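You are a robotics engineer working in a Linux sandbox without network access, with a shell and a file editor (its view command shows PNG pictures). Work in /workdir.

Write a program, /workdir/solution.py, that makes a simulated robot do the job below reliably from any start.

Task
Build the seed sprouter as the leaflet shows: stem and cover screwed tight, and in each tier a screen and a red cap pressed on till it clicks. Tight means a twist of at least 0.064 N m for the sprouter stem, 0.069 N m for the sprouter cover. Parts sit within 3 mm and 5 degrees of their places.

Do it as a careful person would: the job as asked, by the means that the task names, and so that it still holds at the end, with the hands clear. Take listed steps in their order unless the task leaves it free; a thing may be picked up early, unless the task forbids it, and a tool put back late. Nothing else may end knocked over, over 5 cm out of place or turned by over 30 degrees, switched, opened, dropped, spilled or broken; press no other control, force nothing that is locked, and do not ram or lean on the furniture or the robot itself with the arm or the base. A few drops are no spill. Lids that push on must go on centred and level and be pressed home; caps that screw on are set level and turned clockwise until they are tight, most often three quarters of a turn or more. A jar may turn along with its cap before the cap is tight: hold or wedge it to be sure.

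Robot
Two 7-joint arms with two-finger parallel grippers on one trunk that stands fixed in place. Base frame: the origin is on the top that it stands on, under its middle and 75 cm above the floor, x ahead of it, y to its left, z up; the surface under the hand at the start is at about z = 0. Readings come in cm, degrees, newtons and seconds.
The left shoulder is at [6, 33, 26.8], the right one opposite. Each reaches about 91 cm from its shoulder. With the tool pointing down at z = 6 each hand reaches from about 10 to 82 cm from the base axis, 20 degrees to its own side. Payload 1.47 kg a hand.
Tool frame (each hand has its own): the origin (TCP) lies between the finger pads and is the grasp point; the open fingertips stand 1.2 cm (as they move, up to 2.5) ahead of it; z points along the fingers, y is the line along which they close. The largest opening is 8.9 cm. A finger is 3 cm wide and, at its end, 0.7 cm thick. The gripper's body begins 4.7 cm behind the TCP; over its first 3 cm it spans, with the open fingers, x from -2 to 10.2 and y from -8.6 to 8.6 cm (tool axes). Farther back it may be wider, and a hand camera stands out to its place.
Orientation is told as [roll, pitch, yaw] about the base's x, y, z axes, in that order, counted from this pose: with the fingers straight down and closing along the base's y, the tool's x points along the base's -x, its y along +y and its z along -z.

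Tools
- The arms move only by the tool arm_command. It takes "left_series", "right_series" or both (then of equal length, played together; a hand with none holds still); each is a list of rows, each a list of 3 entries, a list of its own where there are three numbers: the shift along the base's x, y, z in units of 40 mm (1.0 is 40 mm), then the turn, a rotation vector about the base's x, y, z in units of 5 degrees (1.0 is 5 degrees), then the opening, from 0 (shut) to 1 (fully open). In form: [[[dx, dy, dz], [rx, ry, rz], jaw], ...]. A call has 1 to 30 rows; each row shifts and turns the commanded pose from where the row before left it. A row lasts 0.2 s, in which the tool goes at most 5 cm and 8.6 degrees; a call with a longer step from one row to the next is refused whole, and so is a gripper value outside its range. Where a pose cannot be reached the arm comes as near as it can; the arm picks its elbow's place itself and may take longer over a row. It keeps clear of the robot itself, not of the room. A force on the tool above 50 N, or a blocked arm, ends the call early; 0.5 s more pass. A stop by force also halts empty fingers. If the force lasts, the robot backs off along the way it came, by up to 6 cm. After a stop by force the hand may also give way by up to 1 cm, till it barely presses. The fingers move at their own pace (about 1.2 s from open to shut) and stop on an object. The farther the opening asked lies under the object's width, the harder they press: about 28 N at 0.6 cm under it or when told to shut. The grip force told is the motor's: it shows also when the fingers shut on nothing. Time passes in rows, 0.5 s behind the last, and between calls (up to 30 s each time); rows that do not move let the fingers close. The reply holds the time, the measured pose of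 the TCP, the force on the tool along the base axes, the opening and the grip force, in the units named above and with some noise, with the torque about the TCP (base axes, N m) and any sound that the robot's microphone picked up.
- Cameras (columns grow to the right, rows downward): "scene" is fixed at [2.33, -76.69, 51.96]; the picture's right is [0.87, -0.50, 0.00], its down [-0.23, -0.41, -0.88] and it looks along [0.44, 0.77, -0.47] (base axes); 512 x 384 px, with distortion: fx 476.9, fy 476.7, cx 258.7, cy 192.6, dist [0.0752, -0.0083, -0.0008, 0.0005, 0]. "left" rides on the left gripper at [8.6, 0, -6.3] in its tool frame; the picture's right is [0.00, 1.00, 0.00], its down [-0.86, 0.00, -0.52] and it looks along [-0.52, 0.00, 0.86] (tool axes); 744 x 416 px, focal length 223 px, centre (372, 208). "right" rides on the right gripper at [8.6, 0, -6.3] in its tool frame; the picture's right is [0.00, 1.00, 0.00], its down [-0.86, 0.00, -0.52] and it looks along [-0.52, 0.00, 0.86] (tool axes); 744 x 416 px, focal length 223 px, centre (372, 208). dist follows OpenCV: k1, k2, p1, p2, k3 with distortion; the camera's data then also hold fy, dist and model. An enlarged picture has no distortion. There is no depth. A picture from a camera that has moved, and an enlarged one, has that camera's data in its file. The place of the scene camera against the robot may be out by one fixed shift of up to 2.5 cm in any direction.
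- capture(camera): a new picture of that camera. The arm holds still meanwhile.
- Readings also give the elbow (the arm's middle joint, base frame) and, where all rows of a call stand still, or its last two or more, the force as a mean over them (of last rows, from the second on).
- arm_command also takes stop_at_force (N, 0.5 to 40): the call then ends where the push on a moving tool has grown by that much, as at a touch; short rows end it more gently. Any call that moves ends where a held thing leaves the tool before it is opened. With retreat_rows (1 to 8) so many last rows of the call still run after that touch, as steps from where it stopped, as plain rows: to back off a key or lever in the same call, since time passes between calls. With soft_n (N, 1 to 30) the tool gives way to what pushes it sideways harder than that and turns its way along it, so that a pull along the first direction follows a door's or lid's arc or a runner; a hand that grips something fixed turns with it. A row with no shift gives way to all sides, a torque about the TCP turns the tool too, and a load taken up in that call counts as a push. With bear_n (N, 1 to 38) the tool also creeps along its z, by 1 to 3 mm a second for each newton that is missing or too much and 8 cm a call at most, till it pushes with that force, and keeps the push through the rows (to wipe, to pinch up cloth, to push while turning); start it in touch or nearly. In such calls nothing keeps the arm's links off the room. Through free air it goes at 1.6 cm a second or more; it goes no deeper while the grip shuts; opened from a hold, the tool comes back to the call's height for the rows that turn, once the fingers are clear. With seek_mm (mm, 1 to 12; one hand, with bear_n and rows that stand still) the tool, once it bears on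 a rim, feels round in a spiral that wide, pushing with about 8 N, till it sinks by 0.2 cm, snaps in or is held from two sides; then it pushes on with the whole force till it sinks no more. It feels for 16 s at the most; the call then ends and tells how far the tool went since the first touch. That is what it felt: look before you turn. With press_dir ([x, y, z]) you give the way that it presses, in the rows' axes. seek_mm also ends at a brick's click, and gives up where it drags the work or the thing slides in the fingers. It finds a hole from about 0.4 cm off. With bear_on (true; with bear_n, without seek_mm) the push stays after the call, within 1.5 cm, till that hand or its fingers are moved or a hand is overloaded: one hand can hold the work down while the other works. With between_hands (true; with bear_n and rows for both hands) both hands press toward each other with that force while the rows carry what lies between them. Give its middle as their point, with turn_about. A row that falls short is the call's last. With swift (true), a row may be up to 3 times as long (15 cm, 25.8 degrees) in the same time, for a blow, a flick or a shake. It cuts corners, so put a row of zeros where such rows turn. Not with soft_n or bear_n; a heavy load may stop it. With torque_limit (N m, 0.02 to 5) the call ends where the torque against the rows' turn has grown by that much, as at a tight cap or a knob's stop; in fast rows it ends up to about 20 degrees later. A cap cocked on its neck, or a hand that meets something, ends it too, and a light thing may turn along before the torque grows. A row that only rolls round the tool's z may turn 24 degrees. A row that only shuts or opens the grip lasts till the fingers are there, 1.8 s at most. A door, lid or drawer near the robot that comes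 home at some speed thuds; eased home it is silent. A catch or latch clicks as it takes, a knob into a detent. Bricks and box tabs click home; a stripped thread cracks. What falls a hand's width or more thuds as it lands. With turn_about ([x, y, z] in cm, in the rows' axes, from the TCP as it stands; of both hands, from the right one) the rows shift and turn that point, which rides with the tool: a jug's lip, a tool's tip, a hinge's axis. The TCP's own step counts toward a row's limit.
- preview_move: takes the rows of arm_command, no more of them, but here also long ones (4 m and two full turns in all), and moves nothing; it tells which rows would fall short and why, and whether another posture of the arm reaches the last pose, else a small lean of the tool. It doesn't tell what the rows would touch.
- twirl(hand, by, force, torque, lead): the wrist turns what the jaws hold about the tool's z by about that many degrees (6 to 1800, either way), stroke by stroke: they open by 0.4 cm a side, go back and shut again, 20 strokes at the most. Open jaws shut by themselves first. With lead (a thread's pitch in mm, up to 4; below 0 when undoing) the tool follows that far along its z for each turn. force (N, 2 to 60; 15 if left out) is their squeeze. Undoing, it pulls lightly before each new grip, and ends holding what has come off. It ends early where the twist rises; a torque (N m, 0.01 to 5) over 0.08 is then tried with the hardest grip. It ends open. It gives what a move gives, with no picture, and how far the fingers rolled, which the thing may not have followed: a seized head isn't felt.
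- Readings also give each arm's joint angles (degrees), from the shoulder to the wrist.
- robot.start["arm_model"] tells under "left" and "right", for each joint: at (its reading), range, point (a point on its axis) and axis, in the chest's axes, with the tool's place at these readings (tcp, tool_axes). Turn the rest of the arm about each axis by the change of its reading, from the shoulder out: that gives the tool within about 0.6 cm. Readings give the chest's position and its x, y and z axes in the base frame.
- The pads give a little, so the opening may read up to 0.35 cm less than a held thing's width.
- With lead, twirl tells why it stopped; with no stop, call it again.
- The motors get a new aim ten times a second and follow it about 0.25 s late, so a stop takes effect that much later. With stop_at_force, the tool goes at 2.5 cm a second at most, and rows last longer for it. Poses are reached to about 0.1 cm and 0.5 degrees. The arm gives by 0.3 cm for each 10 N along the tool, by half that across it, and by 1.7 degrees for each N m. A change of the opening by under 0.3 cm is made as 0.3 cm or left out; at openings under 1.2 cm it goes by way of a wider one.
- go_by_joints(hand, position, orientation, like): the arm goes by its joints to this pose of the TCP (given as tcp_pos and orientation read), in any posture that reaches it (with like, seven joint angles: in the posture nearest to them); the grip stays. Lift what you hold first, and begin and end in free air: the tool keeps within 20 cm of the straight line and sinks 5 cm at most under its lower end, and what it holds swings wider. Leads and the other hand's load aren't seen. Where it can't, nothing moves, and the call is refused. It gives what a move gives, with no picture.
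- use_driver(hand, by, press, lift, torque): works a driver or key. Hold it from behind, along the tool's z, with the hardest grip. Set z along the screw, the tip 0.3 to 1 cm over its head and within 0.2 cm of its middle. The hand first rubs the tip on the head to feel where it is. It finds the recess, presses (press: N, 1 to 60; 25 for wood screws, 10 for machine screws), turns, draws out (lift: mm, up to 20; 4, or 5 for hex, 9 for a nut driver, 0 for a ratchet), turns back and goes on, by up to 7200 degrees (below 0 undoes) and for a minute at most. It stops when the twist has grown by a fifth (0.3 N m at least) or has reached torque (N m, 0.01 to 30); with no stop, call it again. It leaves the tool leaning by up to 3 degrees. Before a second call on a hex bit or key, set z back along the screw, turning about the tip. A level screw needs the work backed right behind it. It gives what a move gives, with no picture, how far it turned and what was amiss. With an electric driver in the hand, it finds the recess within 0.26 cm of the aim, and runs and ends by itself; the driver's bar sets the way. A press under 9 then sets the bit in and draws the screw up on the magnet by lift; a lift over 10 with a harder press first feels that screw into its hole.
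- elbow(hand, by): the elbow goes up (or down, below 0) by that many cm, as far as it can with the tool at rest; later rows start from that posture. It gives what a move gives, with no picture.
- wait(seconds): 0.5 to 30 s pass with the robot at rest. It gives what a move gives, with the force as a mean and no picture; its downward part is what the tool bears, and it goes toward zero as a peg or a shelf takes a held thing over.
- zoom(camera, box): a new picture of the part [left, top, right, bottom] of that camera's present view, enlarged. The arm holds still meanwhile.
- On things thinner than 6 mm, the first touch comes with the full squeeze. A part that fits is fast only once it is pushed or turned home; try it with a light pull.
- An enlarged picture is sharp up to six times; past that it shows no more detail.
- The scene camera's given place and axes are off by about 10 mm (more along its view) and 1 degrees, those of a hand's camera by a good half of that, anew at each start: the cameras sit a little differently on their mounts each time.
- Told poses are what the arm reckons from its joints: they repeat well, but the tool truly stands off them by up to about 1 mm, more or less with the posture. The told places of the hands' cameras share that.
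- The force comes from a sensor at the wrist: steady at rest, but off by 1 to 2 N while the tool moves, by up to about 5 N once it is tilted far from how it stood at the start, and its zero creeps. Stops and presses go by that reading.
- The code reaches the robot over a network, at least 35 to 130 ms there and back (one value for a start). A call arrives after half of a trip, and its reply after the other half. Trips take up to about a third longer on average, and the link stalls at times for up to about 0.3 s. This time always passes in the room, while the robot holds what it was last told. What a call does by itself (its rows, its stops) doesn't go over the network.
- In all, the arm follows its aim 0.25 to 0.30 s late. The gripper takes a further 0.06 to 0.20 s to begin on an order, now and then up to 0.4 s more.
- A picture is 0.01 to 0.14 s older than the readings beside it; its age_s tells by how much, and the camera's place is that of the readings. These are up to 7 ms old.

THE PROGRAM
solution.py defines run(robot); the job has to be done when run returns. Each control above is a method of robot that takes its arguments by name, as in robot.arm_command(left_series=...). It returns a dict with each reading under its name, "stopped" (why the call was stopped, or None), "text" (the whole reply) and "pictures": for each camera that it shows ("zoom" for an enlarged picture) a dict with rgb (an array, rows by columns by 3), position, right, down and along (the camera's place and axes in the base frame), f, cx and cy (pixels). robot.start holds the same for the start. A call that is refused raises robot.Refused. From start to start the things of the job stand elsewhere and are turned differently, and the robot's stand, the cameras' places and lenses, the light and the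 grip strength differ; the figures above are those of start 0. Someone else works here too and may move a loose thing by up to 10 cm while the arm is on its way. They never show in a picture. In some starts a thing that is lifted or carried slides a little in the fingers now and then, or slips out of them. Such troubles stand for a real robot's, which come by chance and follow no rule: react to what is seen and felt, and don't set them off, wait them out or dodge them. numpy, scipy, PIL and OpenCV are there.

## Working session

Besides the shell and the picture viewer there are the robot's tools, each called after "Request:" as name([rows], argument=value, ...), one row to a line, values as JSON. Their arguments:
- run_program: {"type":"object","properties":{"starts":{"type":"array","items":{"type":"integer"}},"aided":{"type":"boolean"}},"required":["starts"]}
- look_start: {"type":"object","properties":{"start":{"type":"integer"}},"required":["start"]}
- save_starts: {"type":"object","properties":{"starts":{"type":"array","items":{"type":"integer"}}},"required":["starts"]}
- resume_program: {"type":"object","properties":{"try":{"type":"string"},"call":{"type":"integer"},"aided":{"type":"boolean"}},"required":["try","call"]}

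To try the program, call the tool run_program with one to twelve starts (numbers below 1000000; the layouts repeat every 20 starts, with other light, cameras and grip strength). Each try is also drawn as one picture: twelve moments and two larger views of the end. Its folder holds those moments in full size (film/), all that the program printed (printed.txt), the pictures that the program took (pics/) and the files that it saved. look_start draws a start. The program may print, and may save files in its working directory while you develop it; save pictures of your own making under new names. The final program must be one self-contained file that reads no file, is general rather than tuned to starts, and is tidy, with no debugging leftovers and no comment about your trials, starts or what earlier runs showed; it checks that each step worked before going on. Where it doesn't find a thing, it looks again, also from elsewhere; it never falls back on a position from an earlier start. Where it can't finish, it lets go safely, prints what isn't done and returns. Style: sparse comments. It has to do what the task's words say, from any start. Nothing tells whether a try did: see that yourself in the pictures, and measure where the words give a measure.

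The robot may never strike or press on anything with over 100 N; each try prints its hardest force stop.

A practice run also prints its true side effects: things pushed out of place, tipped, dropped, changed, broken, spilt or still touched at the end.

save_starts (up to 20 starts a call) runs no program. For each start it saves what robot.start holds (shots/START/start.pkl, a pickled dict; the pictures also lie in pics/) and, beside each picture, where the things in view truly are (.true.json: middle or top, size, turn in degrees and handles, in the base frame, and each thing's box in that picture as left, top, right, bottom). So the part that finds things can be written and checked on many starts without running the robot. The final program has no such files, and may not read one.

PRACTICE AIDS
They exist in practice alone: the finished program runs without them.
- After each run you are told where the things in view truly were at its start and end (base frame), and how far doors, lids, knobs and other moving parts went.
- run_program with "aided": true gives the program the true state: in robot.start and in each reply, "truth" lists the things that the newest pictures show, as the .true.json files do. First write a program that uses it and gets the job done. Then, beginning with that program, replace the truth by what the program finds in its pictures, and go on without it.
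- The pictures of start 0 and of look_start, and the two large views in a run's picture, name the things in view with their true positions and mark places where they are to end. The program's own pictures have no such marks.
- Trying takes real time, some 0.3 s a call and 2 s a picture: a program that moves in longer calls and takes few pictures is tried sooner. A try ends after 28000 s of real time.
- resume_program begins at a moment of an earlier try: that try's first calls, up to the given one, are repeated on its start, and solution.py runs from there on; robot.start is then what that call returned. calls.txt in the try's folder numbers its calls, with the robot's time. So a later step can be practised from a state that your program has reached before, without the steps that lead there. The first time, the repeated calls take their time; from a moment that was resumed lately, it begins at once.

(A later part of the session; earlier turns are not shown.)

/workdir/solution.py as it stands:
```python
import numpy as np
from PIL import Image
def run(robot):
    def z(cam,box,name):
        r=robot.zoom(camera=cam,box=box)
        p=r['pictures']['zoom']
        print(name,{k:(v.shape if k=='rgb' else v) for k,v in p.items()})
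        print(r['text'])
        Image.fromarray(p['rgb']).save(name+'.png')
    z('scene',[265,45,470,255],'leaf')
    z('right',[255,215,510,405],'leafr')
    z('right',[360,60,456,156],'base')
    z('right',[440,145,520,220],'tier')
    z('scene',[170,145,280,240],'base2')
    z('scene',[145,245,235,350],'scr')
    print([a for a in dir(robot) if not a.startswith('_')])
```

```bash
cd /workdir; ls -R runs/002_start0; cat runs/002_start0/calls.txt
```

```text
runs/002_start0:
base.png
base2.png
calls.txt
film
film.png
leaf.png
leafr.png
pics
printed.txt
scr.png
solution.py
tier.png

runs/002_start0/film:
00_0s.png
01_0s.png
02_0s.png
03_0s.png
04_0s.png
05_0s.png
06_1s.png
07_1s.png
08_1s.png
09_1s.png
10_1s.png
11_1s.png

runs/002_start0/pics:
000_left.json
000_left.png
000_right.json
000_right.png
000_scene.json
000_scene.png
001_zoom.json
001_zoom.png
002_zoom.json
002_zoom.png
003_zoom.json
003_zoom.png
004_zoom.json
004_zoom.png
005_zoom.json
005_zoom.png
006_zoom.json
006_zoom.png
1 0.1 s zoom
2 0.2 s zoom
3 0.4 s zoom
4 0.6 s zoom
5 0.8 s zoom
6 1.0 s zoom
```

View /workdir/runs/002_start0/leaf.png

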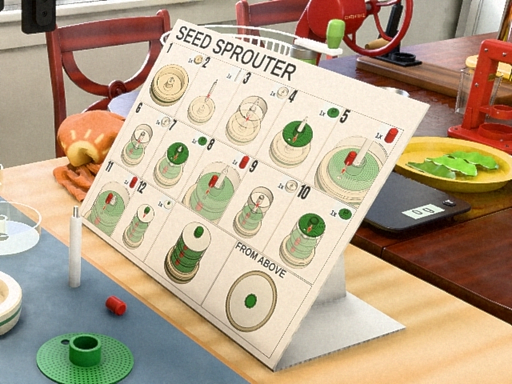

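```bash
cd /workdir; mkdir -p dev; cat > dev/ex.py <<'E'
import numpy as np
from PIL import Image
from scipy.spatial.transform import Rotation as Rot
R0=np.diag([-1.,1,-1])
def ori2R(o): return Rot.from_euler('xyz',o,degrees=True).as_matrix()@R0
class X:
    def __init__(s,robot):
        s.r=robot; s.last=robot.start
    def pose(s,h): return np.array(s.last[h+'_tcp_pos']),ori2R(s.last[h+'_orientation'])
    def move(s,h,p,o,jaw=1,**kw):
        p0,Ra=s.pose(h); Rb=ori2R(o)
        d=np.array(p)-p0; rv=Rot.from_matrix(Rb@Ra.T).as_rotvec(degrees=True)
        n=int(max(np.linalg.norm(d)/3,np.linalg.norm(rv)/8))+1
        rows=[[list(d/n/4),list(rv/n/5),jaw]]*n
        while rows:
            r=s.r.arm_command(**{h+'_series':rows[:30]},**kw); rows=rows[30:]
            s.last=r
        return r
    def cam(s,h,campos,o,jaw=1):
        R=ori2R(o); return s.move(h,np.array(campos)-R@np.array([8.6,0,-6.3]),o,jaw)
    def cap(s,c,name):
        r=s.r.capture(camera=c); p=r['pictures'][c]; Image.fromarray(p['rgb']).save(name+'.png'); return p
    def zoom(s,c,box,name):
        r=s.r.zoom(camera=c,box=[int(b) for b in box]); p=r['pictures']['zoom']; Image.fromarray(p['rgb']).save(name+'.png'); return p
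    def zoomat(s,c,pic,P,rad,name):
        d=np.array(P)-pic['position']; z=d@pic['along']
        u=pic['cx']+pic['f']*(d@pic['right'])/z; v=pic['cy']+pic['f']*(d@pic['down'])/z; r=rad*pic['f']/z
        H,W=pic['rgb'].shape[:2]
        return s.zoom(c,[max(0,u-r),max(0,v-r),min(W,u+r),min(H,v+r)],name)
E
cat dev/ex.py > solution.py; cat >> solution.py <<'E'
def run(robot):
    x=X(robot)
    r=x.cam('right',[36,-4,36],[0,-42,0]); print(r['text'], list(r['pictures']))
    p=x.cap('right','L')
    C=np.array([64.5,-4.2,13.5]); up=np.array([0.42,0,0.9])
    for i,a in enumerate([6,-0.5,-8]):
        for j,b in enumerate([10,-10]):
            P=C+up*a+np.array([0,b,0])
            d=P-p['position']; z=d@p['along']
            u=p['cx']+p['f']*(d@p['right'])/z; v=p['cy']+p['f']*(d@p['down'])/z; r=11*p['f']/z
            x.zoom('right',[u-r,v-r*.55,u+r,v+r*.55],f'L{i}{j}')
    x.cam('right',[20,-4,36],[0,-30,0])
    x.cam('right',[17,-4,17],[0,-35,0])
    p=x.cap('right','B')
    x.zoomat('right',p,[35,0,3],7,'Bbase')
    x.zoomat('right',p,[49.5,0,6],7,'Bstem')
    x.zoomat('right',p,[32.5,15.5,2.5],7,'Bcover')
    x.zoomat('right',p,[42,-14.3,2],6,'Bscreen')
    x.cam('right',[17,-4,30],[0,0,0])
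    x.cam('right',[17,-10,18],[0,0,0])
    p=x.cap('right','C')
    x.zoomat('right',p,[23.9,-10,.8],3,'Ccap')
    x.zoomat('right',p,[21.5,-18.8,1.6],6,'Cscreen')
    x.zoomat('right',p,[22.4,-30.2,.8],3,'Ccap2')
    x.cam('right',[17,-10,30],[0,0,0])
    x.cam('left',[33,25,30],[0,0,0])
    x.cam('left',[34,15.5,18],[0,-12,0])
    p=x.cap('left','D')
    x.zoomat('left',p,[47.5,15.5,2.4],6.5,'Dtier')
    x.cam('left',[47.5,15.5,22],[0,15,0])
    p=x.cap('left','E')
    x.zoomat('left',p,[47.5,15.5,2.4],6.5,'Etier')
E
```

```text
(no output)
```

Request:
run_program(starts=[0])

```text
start 0: the program ran to its end; ended at 20 s after 29 calls; force stops 0; side effects: none; picture: runs/003_start0/film.png
truly, at the start (base frame, cm): sprouter tier middle [47.5, 15.5, 2.4], turned -90.0 degrees; seed screen middle [42.0, -14.3, 2.0], turned -178.0 degrees; sprouter tier middle [51.2, 33.5, 2.4], turned 82.0 degrees; seed screen middle [48.5, -29.8, 2.0], turned -18.0 degrees; sprouter tier middle [27.8, 29.9, 2.4], turned -98.0 degrees; seed screen middle [21.5, -18.8, 1.6], turned 94.0 degrees; sprouter stem middle [49.5, 0.0, 6.0], turned -90.0 degrees; siphon cap middle [22.4, -30.2, 0.8], turned -172.0 degrees; siphon cap middle [23.9, -10.0, 0.8], turned 88.0 degrees; siphon cap middle [50.3, -7.7, 1.7], turned -175.0 degrees; sprouter cover middle [32.5, 15.5, 2.5], turned -90.0 degrees; sprouter base middle [35.0, 0.0, 3.0], turned -90.0 degrees; sprouter work board middle [40.0, 0.0, 1.1], turned -90.0 degrees; orange t-shirt middle [73.6, 29.3, 3.2], its own corners (two of the hem, then the upper outer ends) [[75.0, 21.1, 0.2], [73.2, 27.9, 0.2], [83.9, 33.9, 0.1], [66.1, 23.6, 0.1]], the middle of its top edge [76.1, 37.0, 0.6], 19% lying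 open; sprouter leaflet middle [68.9, -4.2, 13.3], turned -93.0 degrees
truly, at the end (base frame, cm): sprouter tier middle [47.5, 15.5, 2.4], turned -90.0 degrees; seed screen middle [42.0, -14.3, 2.0], turned -178.0 degrees; sprouter tier middle [51.2, 33.5, 2.4], turned 82.0 degrees; seed screen middle [48.5, -29.8, 2.0], turned -18.0 degrees; sprouter tier middle [27.8, 29.9, 2.4], turned -98.0 degrees; seed screen middle [21.5, -18.8, 1.6], turned 94.0 degrees; sprouter stem middle [49.5, 0.0, 6.0], turned -90.0 degrees; siphon cap middle [22.4, -30.2, 0.8], turned -172.0 degrees; siphon cap middle [23.9, -10.0, 0.8], turned 88.0 degrees; siphon cap middle [50.3, -7.7, 1.7], turned -175.0 degrees; sprouter cover middle [32.5, 15.5, 2.5], turned -90.0 degrees; sprouter leaflet middle [68.9, -4.2, 13.3], turned -93.0 degrees; sprouter work board middle [40.0, 0.0, 1.1], turned -90.0 degrees; sprouter base middle [35.0, 0.0, 3.0], turned -90.0 degrees; orange t-shirt middle [73.6, 29.3, 3.2], its own corners (two of the hem, then the upper outer ends) [[75.0, 21.1, 0.2], [73.2, 27.9, 0.2], [83.9, 33.9, 0.1], [66.1, 23.6, 0.1]], the middle of its top edge [76.1, 37.0, 0.6], 19% lying open
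time: 1.8
left_tcp_pos: [47.86, 45.67, 26.2]
left_orientation: [0.0, -0.1, 0.0]
left_contact_force: [0.3, -0.2, 0.4]
left_torque: [0.03, 0.05, 0.0]
left_grip_width: 8.87
left_finger_force: 0.1
left_joint angles: [-90.8, -20.8, 65.7, 118.6, 20.0, 71.3, 146.8]
left_elbow: [10.89, 24.69, 55.02]
right_tcp_pos: [46.61, -4.01, 37.12]
right_orientation: [0.1, -42.1, 0.2]
right_contact_force: [0.3, -0.2, 0.5]
right_torque: [0.04, 0.01, 0.03]
right_grip_width: 8.87
right_finger_force: 0.0
right_joint angles: [31.5, -18.6, 11.8, 126.1, -34.7, 44.9, -117.5]
right_elbow: [1.61, -34.39, 56.2]
right joints allow a turn about the tool's z of: [350.0, -60.0]
chest position: [-0.0, -0.01, 26.82]
chest axes: [[1.0, 0.0, 0.0], [0.0, 1.0, 0.0], [0.0, 0.0, 1.0]] []
```

```bash
cd /workdir; cat > dev/mont.py <<'E'
import sys
from PIL import Image
out=sys.argv[1]; nc=int(sys.argv[2]); fs=sys.argv[3:]
ims=[Image.open(f).convert('RGB') for f in fs]
w=max(i.width for i in ims); h=max(i.height for i in ims)
M=Image.new('RGB',(w*nc,h*((len(ims)+nc-1)//nc)))
for k,i in enumerate(ims): M.paste(i,((k%nc)*w,(k//nc)*h))
M.save(out)
E
cd runs/003_start0; python3 ../../dev/mont.py /tmp/a.png 2 L00.png L01.png L10.png L11.png L20.png L21.png;  python3 ../../dev/mont.py /tmp/b.png 2 Bbase.png Bstem.png Bcover.png Bscreen.png Ccap.png Ccap2.png Dtier.png Etier.png
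```

```text
(no output)
```

View /tmp/a.png

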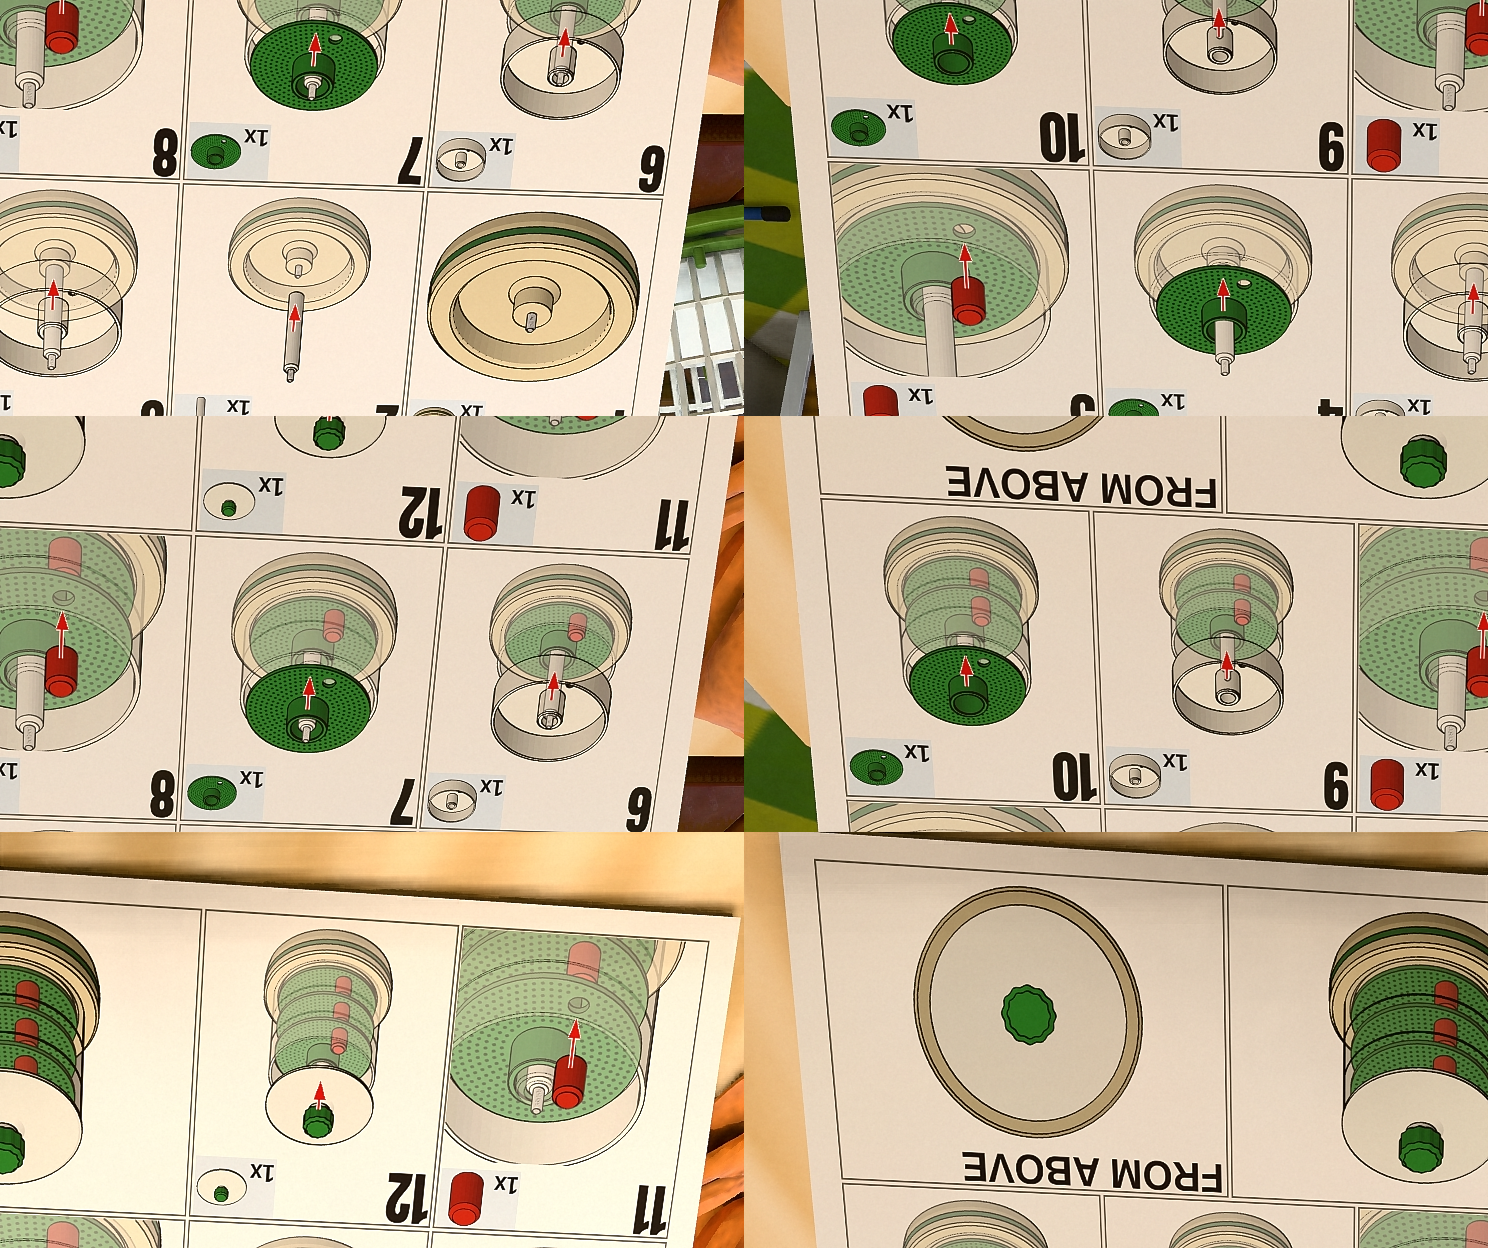

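View /tmp/b.png

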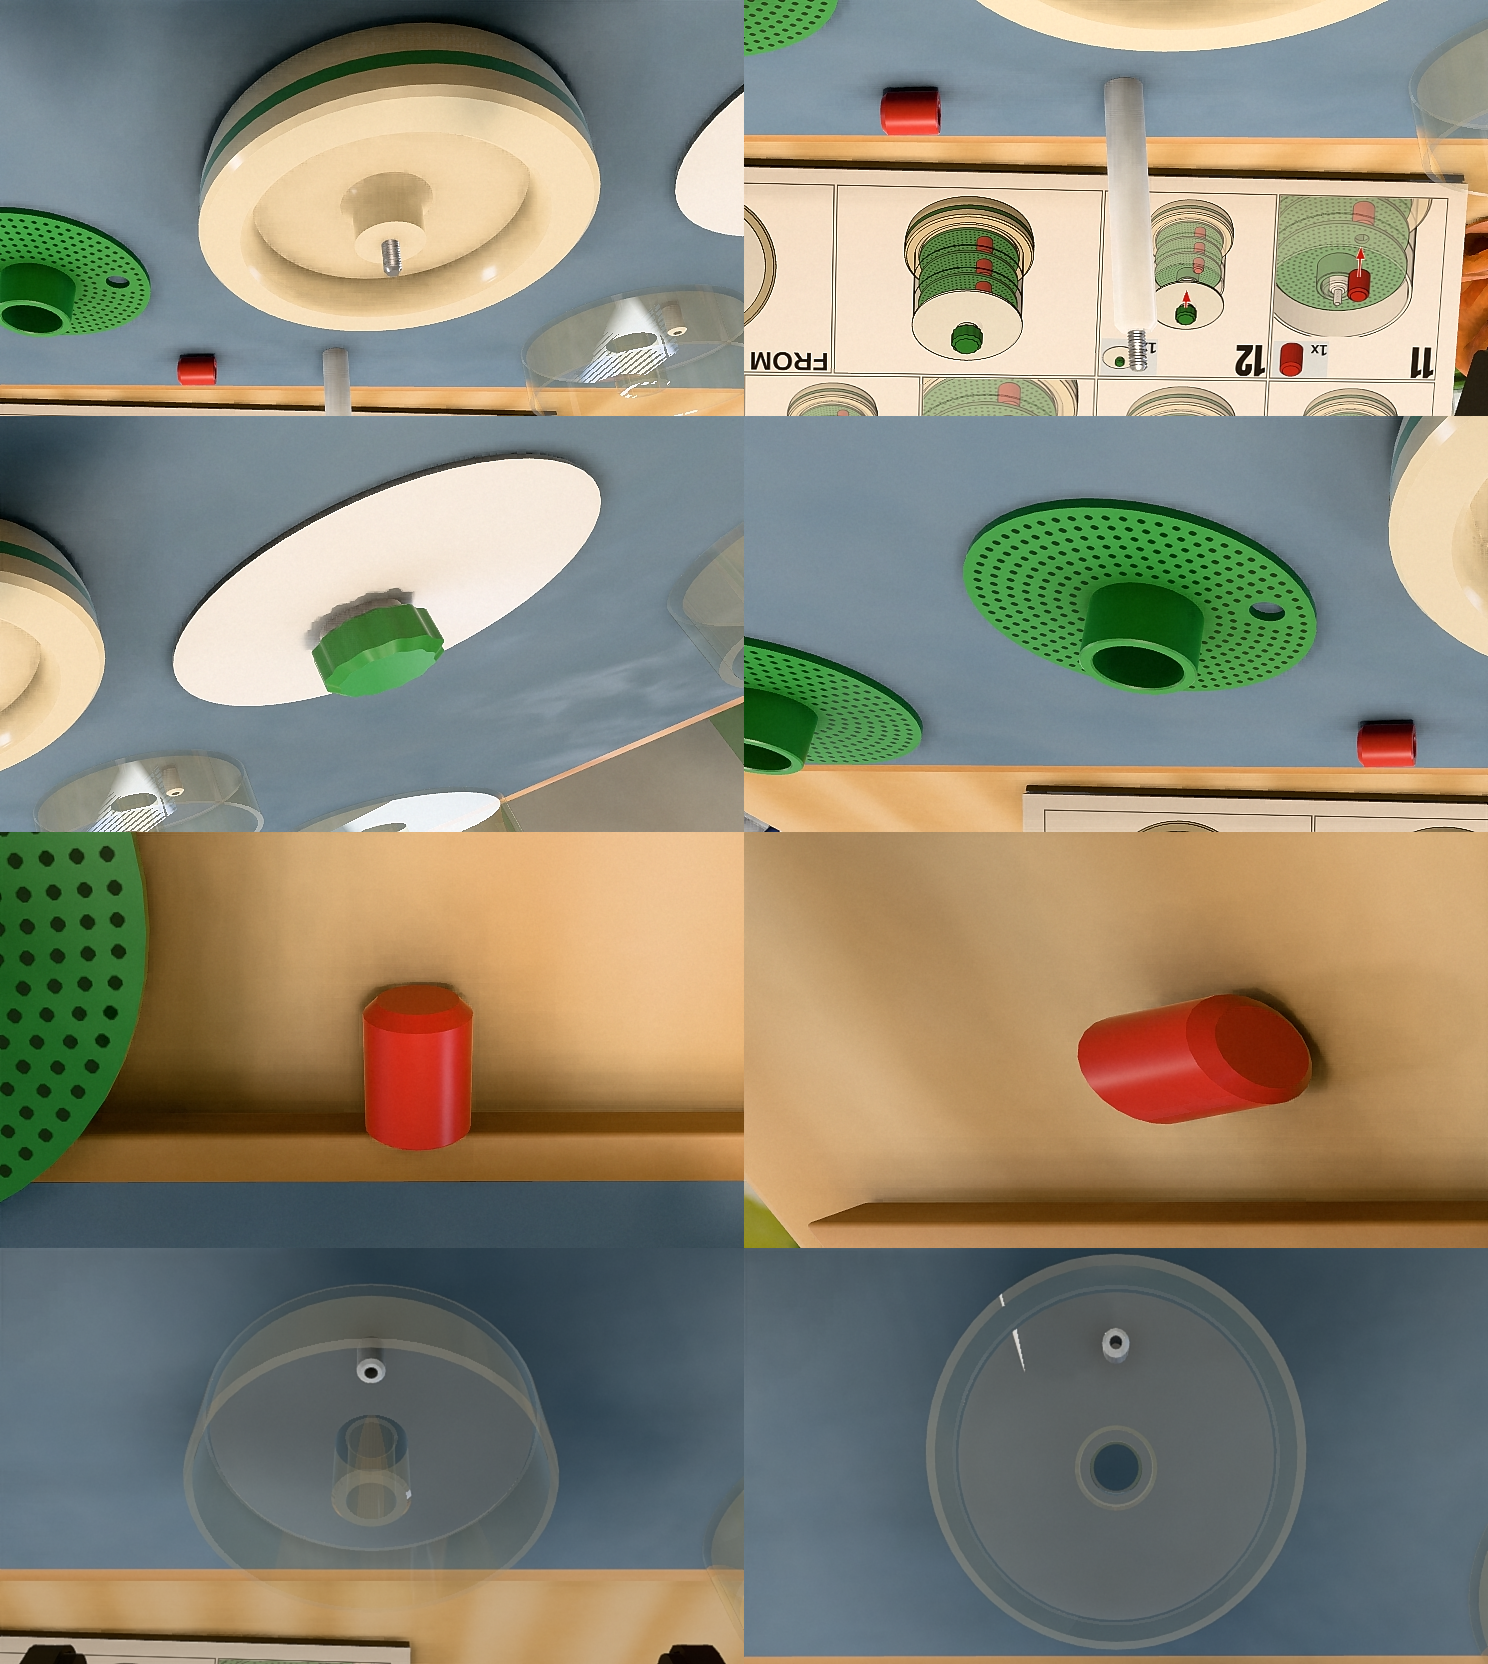

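```bash
cd /workdir; cat dev/ex.py > solution.py; cat >> solution.py <<'E'
import pickle
def run(robot):
    x=X(robot)
    log=[]
    def rec(h,name,P=None,rad=7):
        p=x.cap(h,name)
        log.append((name,h,x.pose(h),p))
        if P is not None:
            q=x.zoomat(h,p,P,rad,name+'z'); log.append((name+'z',h,x.pose(h),q))
        return p
    # gripper seen from the other hand
    x.move('right',[36,-14,24],[0,0,0],1)
    x.move('left',[36,22,30],[0,0,-90],1)
    x.move('left',[36,18,24],[-55,0,0],1) if False else None
    R=Rot.from_euler('x',-59,degrees=True)*Rot.from_euler('z',-90,degrees=True)
    o=list(R.as_euler('xyz',degrees=True))
    r=x.cam('left',[36,22,28],o); print(r['text'])
    rec('left','g_side',[34,-14,30],12)
    x.move('right',[36,-14,24],[0,0,-90],1)
    rec('left','g_open',[36,-14,30],12)
    for k in range(2): x.move('right',[36,-14,24],[0,0,-90],0.18)
    rec('left','g_cl',[36,-14,30],12)
    rec('right','g_own')
    # approach: right hand horizontal under a vertical left hand
    x.move('left',[36,20,30],[0,0,-90],.3)
    x.move('left',[36,12,30],[0,0,-90],.3)
    R=Rot.from_euler('x',70,degrees=True)*Rot.from_euler('z',-90,degrees=True)
    o=list(R.as_euler('xyz',degrees=True))
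    r=x.move('right',[36,-8,22],o,.18); print(r['text'])
    rec('left','h0')
    x.cap('scene','h0s')
    pickle.dump(log,open('log.pkl','wb'))
E
```

```text
(no output)
```

Request:
run_program(starts=[0])

```text
start 0: the program ran to its end; ended at 20 s after 18 calls; force stops 0; side effects: none; picture: runs/004_start0/film.png
truly, at the start (base frame, cm): sprouter tier middle [47.5, 15.5, 2.4], turned -90.0 degrees; seed screen middle [42.0, -14.3, 2.0], turned -178.0 degrees; sprouter tier middle [51.2, 33.5, 2.4], turned 82.0 degrees; seed screen middle [48.5, -29.8, 2.0], turned -18.0 degrees; sprouter tier middle [27.8, 29.9, 2.4], turned -98.0 degrees; seed screen middle [21.5, -18.8, 1.6], turned 94.0 degrees; sprouter stem middle [49.5, 0.0, 6.0], turned -90.0 degrees; siphon cap middle [22.4, -30.2, 0.8], turned -172.0 degrees; siphon cap middle [23.9, -10.0, 0.8], turned 88.0 degrees; siphon cap middle [50.3, -7.7, 1.7], turned -175.0 degrees; sprouter cover middle [32.5, 15.5, 2.5], turned -90.0 degrees; sprouter base middle [35.0, 0.0, 3.0], turned -90.0 degrees; sprouter work board middle [40.0, 0.0, 1.1], turned -90.0 degrees; orange t-shirt middle [73.6, 29.3, 3.2], its own corners (two of the hem, then the upper outer ends) [[75.0, 21.1, 0.2], [73.2, 27.9, 0.2], [83.9, 33.9, 0.1], [66.1, 23.6, 0.1]], the middle of its top edge [76.1, 37.0, 0.6], 19% lying open; sprouter leaflet middle [68.9, -4.2, 13.3], turned -93.0 degrees
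truly, at the end (base frame, cm): sprouter tier middle [47.5, 15.5, 2.4], turned -90.0 degrees; seed screen middle [42.0, -14.3, 2.0], turned -178.0 degrees; sprouter tier middle [51.2, 33.5, 2.4], turned 82.0 degrees; seed screen middle [48.5, -29.8, 2.0], turned -18.0 degrees; sprouter tier middle [27.8, 29.9, 2.4], turned -98.0 degrees; seed screen middle [21.5, -18.8, 1.6], turned 94.0 degrees; sprouter stem middle [49.5, 0.0, 6.0], turned -90.0 degrees; siphon cap middle [22.4, -30.2, 0.8], turned -172.0 degrees; siphon cap middle [23.9, -10.0, 0.8], turned 88.0 degrees; siphon cap middle [50.3, -7.7, 1.7], turned -175.0 degrees; sprouter cover middle [32.5, 15.5, 2.5], turned -90.0 degrees; sprouter base middle [35.0, 0.0, 3.0], turned -90.0 degrees; sprouter work board middle [40.0, 0.0, 1.1], turned -90.0 degrees; sprouter leaflet middle [68.9, -4.2, 13.3], turned -93.0 degrees
time: 6.9
left_tcp_pos: [36.09, 12.2, 32.07]
left_orientation: [0.6, -58.7, -90.8]
left_contact_force: [0.0, 0.3, 0.3]
left_torque: [0.0, 0.0, 0.0]
left_grip_width: 8.87
left_finger_force: 0.1
left_joint angles: [-27.2, -35.7, 22.6, 145.9, 70.1, 89.9, 64.0]
left_elbow: [-4.79, 25.2, 53.41]
right_tcp_pos: [36.03, -14.02, 24.01]
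right_orientation: [0.1, 0.0, -0.1]
right_contact_force: [0.0, 0.1, 0.3]
right_torque: [-0.02, 0.0, 0.0]
right_grip_width: 8.87
right_finger_force: 0.0
right_joint angles: [34.0, -22.7, -1.5, 137.3, -0.6, 65.4, -147.1]
right_elbow: [0.69, -36.7, 55.91]
left joints allow a turn about the tool's z of: [240.0, -110.0]
chest position: [-0.0, -0.01, 26.82]
chest axes: [[1.0, 0.0, 0.0], [0.0, 1.0, 0.0], [0.0, 0.0, 1.0]]
time: 19.4
left_tcp_pos: [35.94, 11.95, 29.91]
left_orientation: [0.2, -0.3, -89.8]
left_contact_force: [0.2, 0.0, 0.0]
left_torque: [0.0, 0.03, -0.01]
left_grip_width: 2.68
left_finger_force: 0.0
left_joint angles: [-36.8, -44.0, 51.9, 124.9, 33.5, 86.4, 93.6]
left_elbow: [-6.0, 18.9, 50.1]
right_tcp_pos: [36.06, -7.93, 21.98]
right_orientation: [-0.7, 69.8, -91.1]
right_contact_force: [-0.3, 0.0, -0.4]
right_torque: [0.04, -0.07, -0.03]
right_grip_width: 1.57
right_finger_force: 0.0
right_joint angles: [40.2, -19.4, -29.5, 156.0, 78.7, 59.9, -134.4]
right_elbow: [3.48, -38.51, 55.99]
right joints allow a turn about the tool's z of: [310.0, -40.0]
chest position: [-0.0, -0.01, 26.82]
chest axes: [[1.0, 0.0, 0.0], [0.0, 1.0, 0.0], [0.0, 0.0, 1.0]]
```

```bash
cd /workdir/runs/004_start0; python3 ../../dev/mont.py /tmp/a.png 2 g_sidez.png g_openz.png g_clz.png g_own.png h0.png h0s.png
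```

```text
(no output)
```

View /tmp/a.png

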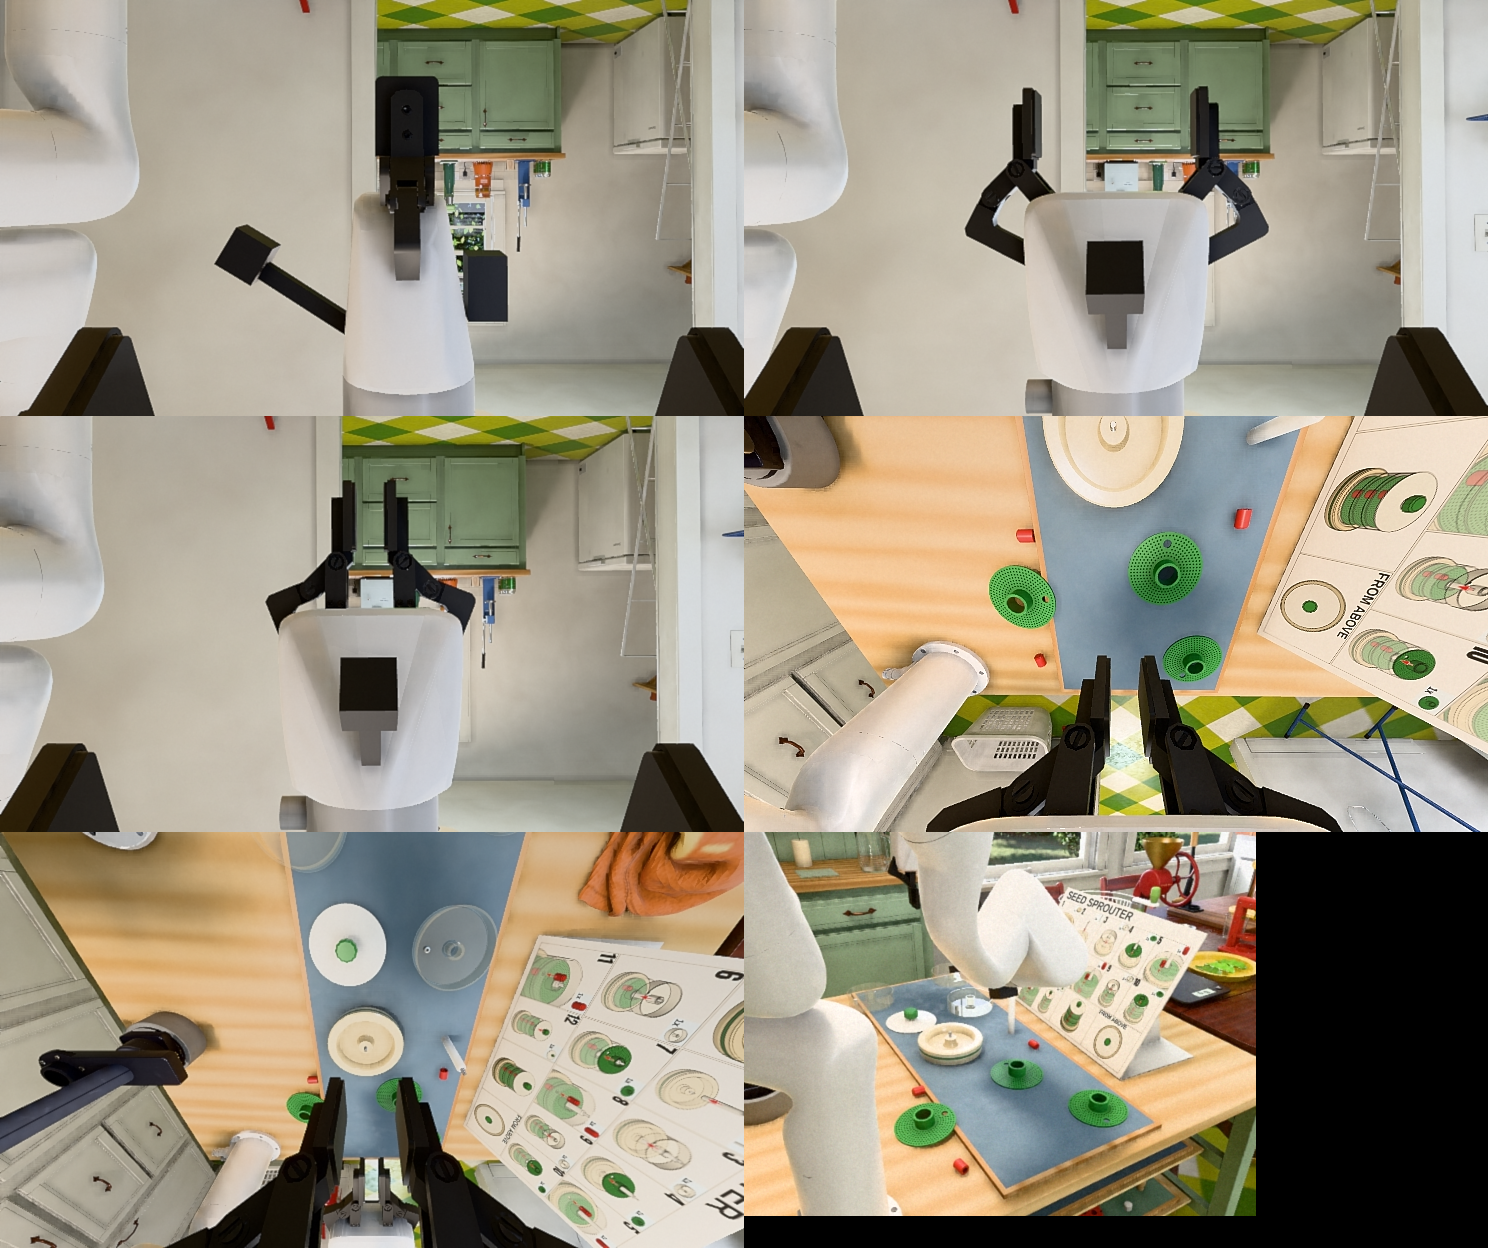

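```bash
cd /workdir; cat > dev/ex2.py <<'E'
import numpy as np, pickle
from PIL import Image
from scipy.spatial.transform import Rotation as Rot
R0=np.diag([-1.,1,-1])
CAM=np.array([8.6,0,-6.3])
SIDE={'left':1,'right':-1}
def rot(ax,a): return Rot.from_euler(ax,a,degrees=True).as_matrix()
def rv2R(v): return Rot.from_rotvec(v,degrees=True).as_matrix()
def R2rv(R): return Rot.from_matrix(R).as_rotvec(degrees=True)
def ori2R(o): return rot('xyz',o)@R0
def R2ori(R): return [float(a) for a in Rot.from_matrix(R@R0).as_euler('xyz',degrees=True)]
def TR(yaw,tilt=0): return rot('z',yaw)@rot('y',tilt)@R0
def wrap(a): return (a+180)%360-180
def swing_twist(R):
    z=-R[:,2]; ax=np.cross([0,0,1],z); n=np.linalg.norm(ax)
    sw=ax/n*np.degrees(np.arctan2(n,z[2])) if n>1e-9 else np.zeros(3)
    T=rv2R(sw).T@R@R0
    return sw,np.degrees(np.arctan2(T[1,0],T[0,0]))
class X:
    def __init__(s,robot):
        s.r=robot; s.last=dict(robot.start); s.log=[]; s.jaw={'left':1.,'right':1.}
    def upd(s,r):
        s.last.update(r); return r
    def pose(s,h): return np.array(s.last[h+'_tcp_pos']),ori2R(s.last[h+'_orientation'])
    def q(s,h): return np.array(s.last[h+'_joint angles'])
    def az(s,h,p,R):
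        w=p-R[:,2]*24.7; return np.degrees(np.arctan2(w[1]-33*SIDE[h],w[0]-6))
    def rows(s,h,p,R,jaw,v=4,w=8):
        p0,Ra=s.pose(h); p=np.array(p,float)
        s0,y0=swing_twist(Ra); s1,y1=swing_twist(R)
        q7=s.q(h)[6]*SIDE[h]
        dy=wrap(y1-y0); daz=s.az(h,p,R)-s.az(h,p0,Ra)
        if abs(q7+dy-daz)>168: dy=wrap(q7+dy-daz)-q7+daz
        n=int(max(np.linalg.norm(p-p0)/v,(abs(dy)+np.linalg.norm(s1-s0))/w))+1
        out=[];Rp=Ra
        for i in range(1,n+1):
            Ri=rv2R(s0+(s1-s0)*i/n)@rot('z',y0+dy*i/n)@R0
            out.append([[float(a) for a in (p-p0)/n/4],[float(a) for a in R2rv(Ri@Rp.T)/5],jaw]); Rp=Ri
        return out
    def move(s,h,p,R=None,jaw=None,v=4,w=8,hold=0,**kw):
        if R is None: R=s.pose(h)[1]
        if jaw is not None: s.jaw[h]=jaw
        rows=s.rows(h,p,R,s.jaw[h],v,w)+[[[0,0,0],[0,0,0],s.jaw[h]]]*hold
        while rows:
            r=s.upd(s.r.arm_command(**{h+'_series':rows[:30]},**kw)); rows=rows[30:]
            if r['stopped']: print('STOP',r['stopped']); break
        return r
    def grip(s,h,w):
        s.jaw[h]=w/8.9
        return s.upd(s.r.arm_command(**{h+'_series':[[[0,0,0],[0,0,0],s.jaw[h]]]}))
    def show(s,h,tag=''):
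        L=s.last; print(tag,h,'t',L['time'],L[h+'_tcp_pos'],L[h+'_orientation'],'F',L[h+'_contact_force'],'T',L[h+'_torque'],'w',L[h+'_grip_width'],L[h+'_finger_force'],'q',L[h+'_joint angles'],L.get('stopped'))
    def canon(s,h,p,yaw):
        a=s.az(h,np.array(p),TR(yaw))
        like=[-SIDE[h]*a,-10,0,110,0,80,SIDE[h]*wrap(yaw+180-a)]
        return s.upd(s.r.go_by_joints(hand=h,position=[float(a) for a in p],orientation=R2ori(TR(yaw)),like=[float(a) for a in like]))
    def look(s,h,P,yaw,tilt,dist,off=0):
        R=TR(yaw,tilt); along=R@rot('y',off)@np.array([-.52,0,.854])
        return s.move(h,np.array(P)-along*dist-R@CAM,R,hold=2)
    def cap(s,c,name):
        r=s.upd(s.r.capture(camera=c)); p=r['pictures'][c]; Image.fromarray(p['rgb']).save(name+'.png')
        s.log.append(dict(name=name,h=c,pic=p,pose=s.pose(c) if c!='scene' else None,truth=r.get('truth'))); return p
    def zoomat(s,c,pic,P,rad,name):
        d=np.array(P)-pic['position']; z=d@pic['along']
        u=pic['cx']+pic['f']*(d@pic['right'])/z; v=pic['cy']+pic['f']*(d@pic['down'])/z; r=max(rad*pic['f']/z,35)
        H,W=pic['rgb'].shape[:2]
        r=s.r.zoom(camera=c,box=[int(b) for b in [max(0,u-r),max(0,v-r),min(W,u+r),min(H,v+r)]]); p=r['pictures']['zoom']; Image.fromarray(p['rgb']).save(name+'.png')
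        s.log.append(dict(name=name,h=c,pic=p,pose=s.pose(c) if c!='scene' else None,truth=r.get('truth'))); return p
    def save(s): pickle.dump(s.log,open('log.pkl','wb'))
E
cat dev/ex2.py > solution.py; cat >> solution.py <<'E'
def run(robot):
    x=X(robot)
    print(x.canon('left',[28,55,35],-90)['text'])
    x.canon('right',[36,-10,33],-90); x.show('right')
    print(robot.preview_move(right_series=x.rows('right',[20,-30,3],TR(-90),1.,v=10,w=30)))
    print(robot.preview_move(right_series=x.rows('right',[24,-30,3],TR(-90),1.,v=10,w=30))['text'])
    B=[35,0,3]; T=[47.5,15.5,2.4]; S=[42,-14.3,2]; C=[32.5,15.5,2.5]; K=[50.3,-7.7,1.7]; M=[49.5,0,6]
    for i,(P,yaw,tilt,dist) in enumerate([(B,-90,31,32),(B,-90,0,28),(B,-20,-25,26),(B,-30,20,28),(B,-150,10,30),(B,-210,10,30),(B,-270,31,30),(B,-270,-15,30)]):
        x.look('right',P,yaw,tilt,dist); x.show('right',i)
        p=x.cap('right',f'w{i}')
        x.zoomat('right',p,B,7,f'base{i}')
        if i in (0,1,2,3,7):
            x.zoomat('right',p,S,6,f'scr{i}'); x.zoomat('right',p,T,6.5,f'tier{i}'); x.zoomat('right',p,C,6.5,f'cover{i}'); x.zoomat('right',p,M,6,f'stem{i}')
    x.look('right',[40,0,3],-180,20,30)
    for i,(P,yaw,tilt,dist) in enumerate([(T,-90,31,20),(T,-60,0,20),(T,-10,-20,20)]):
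        x.look('right',P,yaw,tilt,dist); x.show('right',i)
        p=x.cap('right',f'wt{i}'); x.zoomat('right',p,T,6.5,f'tierc{i}');  x.zoomat('right',p,[45.7,15.5,2.4],3,f'tiercc{i}')
    x.move('right',[36,0,28],TR(-60,0))
    # small corrections
    p0,R=x.pose('right')
    for d in [0.02,0.02,0.05,0.05,-0.02,-0.05,-.1]:
        r=x.upd(robot.arm_command(right_series=[[[d/4,0,0],[0,0,d*2/5],1.]])); x.show('right',d)
    x.upd(robot.wait(seconds=1)); x.show('right')
    x.save()
E
```

```text
(no output)
```

Request:
run_program(starts=[0])

```text
start 0: the program ran to its end; ended at 62 s after 70 calls; force stops 0; side effects: none; picture: runs/005_start0/film.png
truly, at the start (base frame, cm): sprouter tier middle [47.5, 15.5, 2.4], turned -90.0 degrees; seed screen middle [42.0, -14.3, 2.0], turned -178.0 degrees; sprouter tier middle [51.2, 33.5, 2.4], turned 82.0 degrees; seed screen middle [48.5, -29.8, 2.0], turned -18.0 degrees; sprouter tier middle [27.8, 29.9, 2.4], turned -98.0 degrees; seed screen middle [21.5, -18.8, 1.6], turned 94.0 degrees; sprouter stem middle [49.5, 0.0, 6.0], turned -90.0 degrees; siphon cap middle [22.4, -30.2, 0.8], turned -172.0 degrees; siphon cap middle [23.9, -10.0, 0.8], turned 88.0 degrees; siphon cap middle [50.3, -7.7, 1.7], turned -175.0 degrees; sprouter cover middle [32.5, 15.5, 2.5], turned -90.0 degrees; sprouter base middle [35.0, 0.0, 3.0], turned -90.0 degrees; sprouter work board middle [40.0, 0.0, 1.1], turned -90.0 degrees; orange t-shirt middle [73.6, 29.3, 3.2], its own corners (two of the hem, then the upper outer ends) [[75.0, 21.1, 0.2], [73.2, 27.9, 0.2], [83.9, 33.9, 0.1], [66.1, 23.6, 0.1]], the middle of its top edge [76.1, 37.0, 0.6], 19% lying open; sprouter leaflet middle [68.9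, -4.2, 13.3], turned -93.0 degrees
truly, at the end (base frame, cm): sprouter tier middle [47.5, 15.5, 2.4], turned -90.0 degrees; seed screen middle [42.0, -14.3, 2.0], turned -178.0 degrees; sprouter tier middle [51.2, 33.5, 2.4], turned 82.0 degrees; seed screen middle [48.5, -29.8, 2.0], turned -18.0 degrees; sprouter tier middle [27.8, 29.9, 2.4], turned -98.0 degrees; seed screen middle [21.5, -18.8, 1.6], turned 94.0 degrees; sprouter stem middle [49.5, 0.0, 6.0], turned -90.0 degrees; siphon cap middle [22.4, -30.2, 0.8], turned -172.0 degrees; siphon cap middle [23.9, -10.0, 0.8], turned 88.0 degrees; siphon cap middle [50.3, -7.7, 1.7], turned -175.0 degrees; sprouter cover middle [32.5, 15.5, 2.5], turned -90.0 degrees; sprouter base middle [35.0, 0.0, 3.0], turned -90.0 degrees; sprouter work board middle [40.0, 0.0, 1.1], turned -90.0 degrees; sprouter leaflet middle [68.9, -4.2, 13.3], turned -93.0 degrees
0.1] T [-0.09, -0.02, 0.01] w 8.87 0.1 q [48.2, -0.1, -9.0, 119.5, 19.8, 68.8, -119.4] None
4 right t 25.6 [38.1, 1.87, 23.28] [0.0, 9.9, -150.1] F [0.1, -0.1, 0.3] T [0.02, -0.01, 0.0] w 8.87 0.1 q [45.6, -5.9, 2.9, 125.4, -3.7, 51.1, 20.7] None
5 right t 28.9 [38.14, -1.8, 23.23] [-0.2, 10.1, 149.8] F [0.2, 0.1, 0.3] T [-0.01, 0.01, -0.01] w 8.87 0.1 q [40.9, -5.9, 7.5, 123.6, -10.5, 60.4, 83.6] None
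6 right t 32.5 [34.96, 4.0, 23.09] [0.3, 31.3, 90.5] F [0.7, 0.1, -0.6] T [-0.04, 0.12, -0.06] w 8.87 0.0 q [51.8, 22.7, 10.4, 87.1, -18.1, 98.7, 153.7] None
7 right t 35.2 [34.96, -11.81, 19.83] [-0.1, -15.1, 89.6] F [-0.1, 0.5, 0.3] T [-0.09, -0.03, -0.01] w 8.87 0.0 q [37.8, -25.8, -7.8, 149.3, 12.6, 48.9, 113.3] None
0 right t 45.0 [47.48, 11.54, 12.63] [0.0, 30.9, -90.1] F [-0.2, 0.5, 0.2] T [-0.08, -0.07, -0.02] w 8.87 0.1 q [32.5, 23.0, 11.2, 112.3, 39.3, 29.4, -80.0] None
1 right t 48.3 [46.58, 17.05, 13.13] [-0.2, 0.1, -60.3] F [0.0, 0.1, 0.2] T [-0.01, -0.01, 0.0] w 8.87 0.1 q [50.4, 39.6, 0.8, 76.6, -0.4, 63.9, -68.6] None
2 right t 51.9 [42.17, 16.45, 11.89] [0.0, -19.8, -9.7] F [0.3, -0.4, 0.4] T [0.07, 0.03, 0.01] w 8.87 0.1 q [58.8, 29.2, 0.3, 98.7, -25.6, 47.6, -94.6] None
0.02 right t 55.8 [35.97, -0.03, 28.01] [0.2, -0.2, -59.8] F [0.3, 0.3, 0.2] T [-0.05, 0.03, -0.01] w 8.87 0.1 q [49.7, -6.3, -1.7, 115.3, -0.4, 70.8, -72.1] None
0.02 right t 56.6 [35.97, -0.03, 28.0] [0.2, -0.2, -59.8] F [0.2, 0.2, 0.1] T [-0.04, 0.02, -0.01] w 8.87 0.1 q [49.7, -6.3, -1.7, 115.3, -0.4, 70.8, -72.1] None
0.05 right t 57.4 [35.97, -0.03, 28.0] [0.2, -0.2, -59.8] F [0.1, 0.3, 0.2] T [-0.04, 0.01, -0.01] w 8.87 0.0 q [49.7, -6.3, -1.7, 115.3, -0.4, 70.8, -72.1] None
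0.05 right t 58.1 [36.08, -0.06, 27.99] [0.2, -0.2, -59.8] F [0.1, 0.2, 0.4] T [-0.04, 0.0, 0.0] w 8.87 0.2 q [49.6, -6.3, -1.8, 115.3, -0.4, 70.8, -72.2] None
-0.02 right t 58.9 [36.07, -0.06, 27.99] [0.2, -0.2, -59.8] F [-0.1, 0.2, 0.3] T [-0.03, -0.02, 0.0] w 8.87 0.1 q [49.6, -6.3, -1.8, 115.3, -0.4, 70.8, -72.2] None
-0.05 right t 59.7 [36.07, -0.06, 27.99] [0.2, -0.2, -59.8] F [-0.1, 0.1, 0.4] T [-0.02, -0.03, 0.0] w 8.87 0.0 q [49.6, -6.3, -1.8, 115.3, -0.4, 70.8, -72.2] None
-0.1 right t 60.5 [35.98, -0.01, 28.0] [0.2, -0.2, -59.8] F [0.0, 0.3, 0.3] T [-0.05, -0.02, 0.0] w 8.87 0.1 q [49.7, -6.3, -1.7, 115.3, -0.4, 70.8, -72.1] None
 right t 62.1 [35.99, -0.01, 28.0] [0.2, -0.2, -59.8] F [-0.1, 0.4, 0.2] T [-0.06, -0.02, 0.0] w 8.87 0.0 q [49.6, -6.3, -1.7, 115.3, -0.4, 70.8, -72.1] None
```

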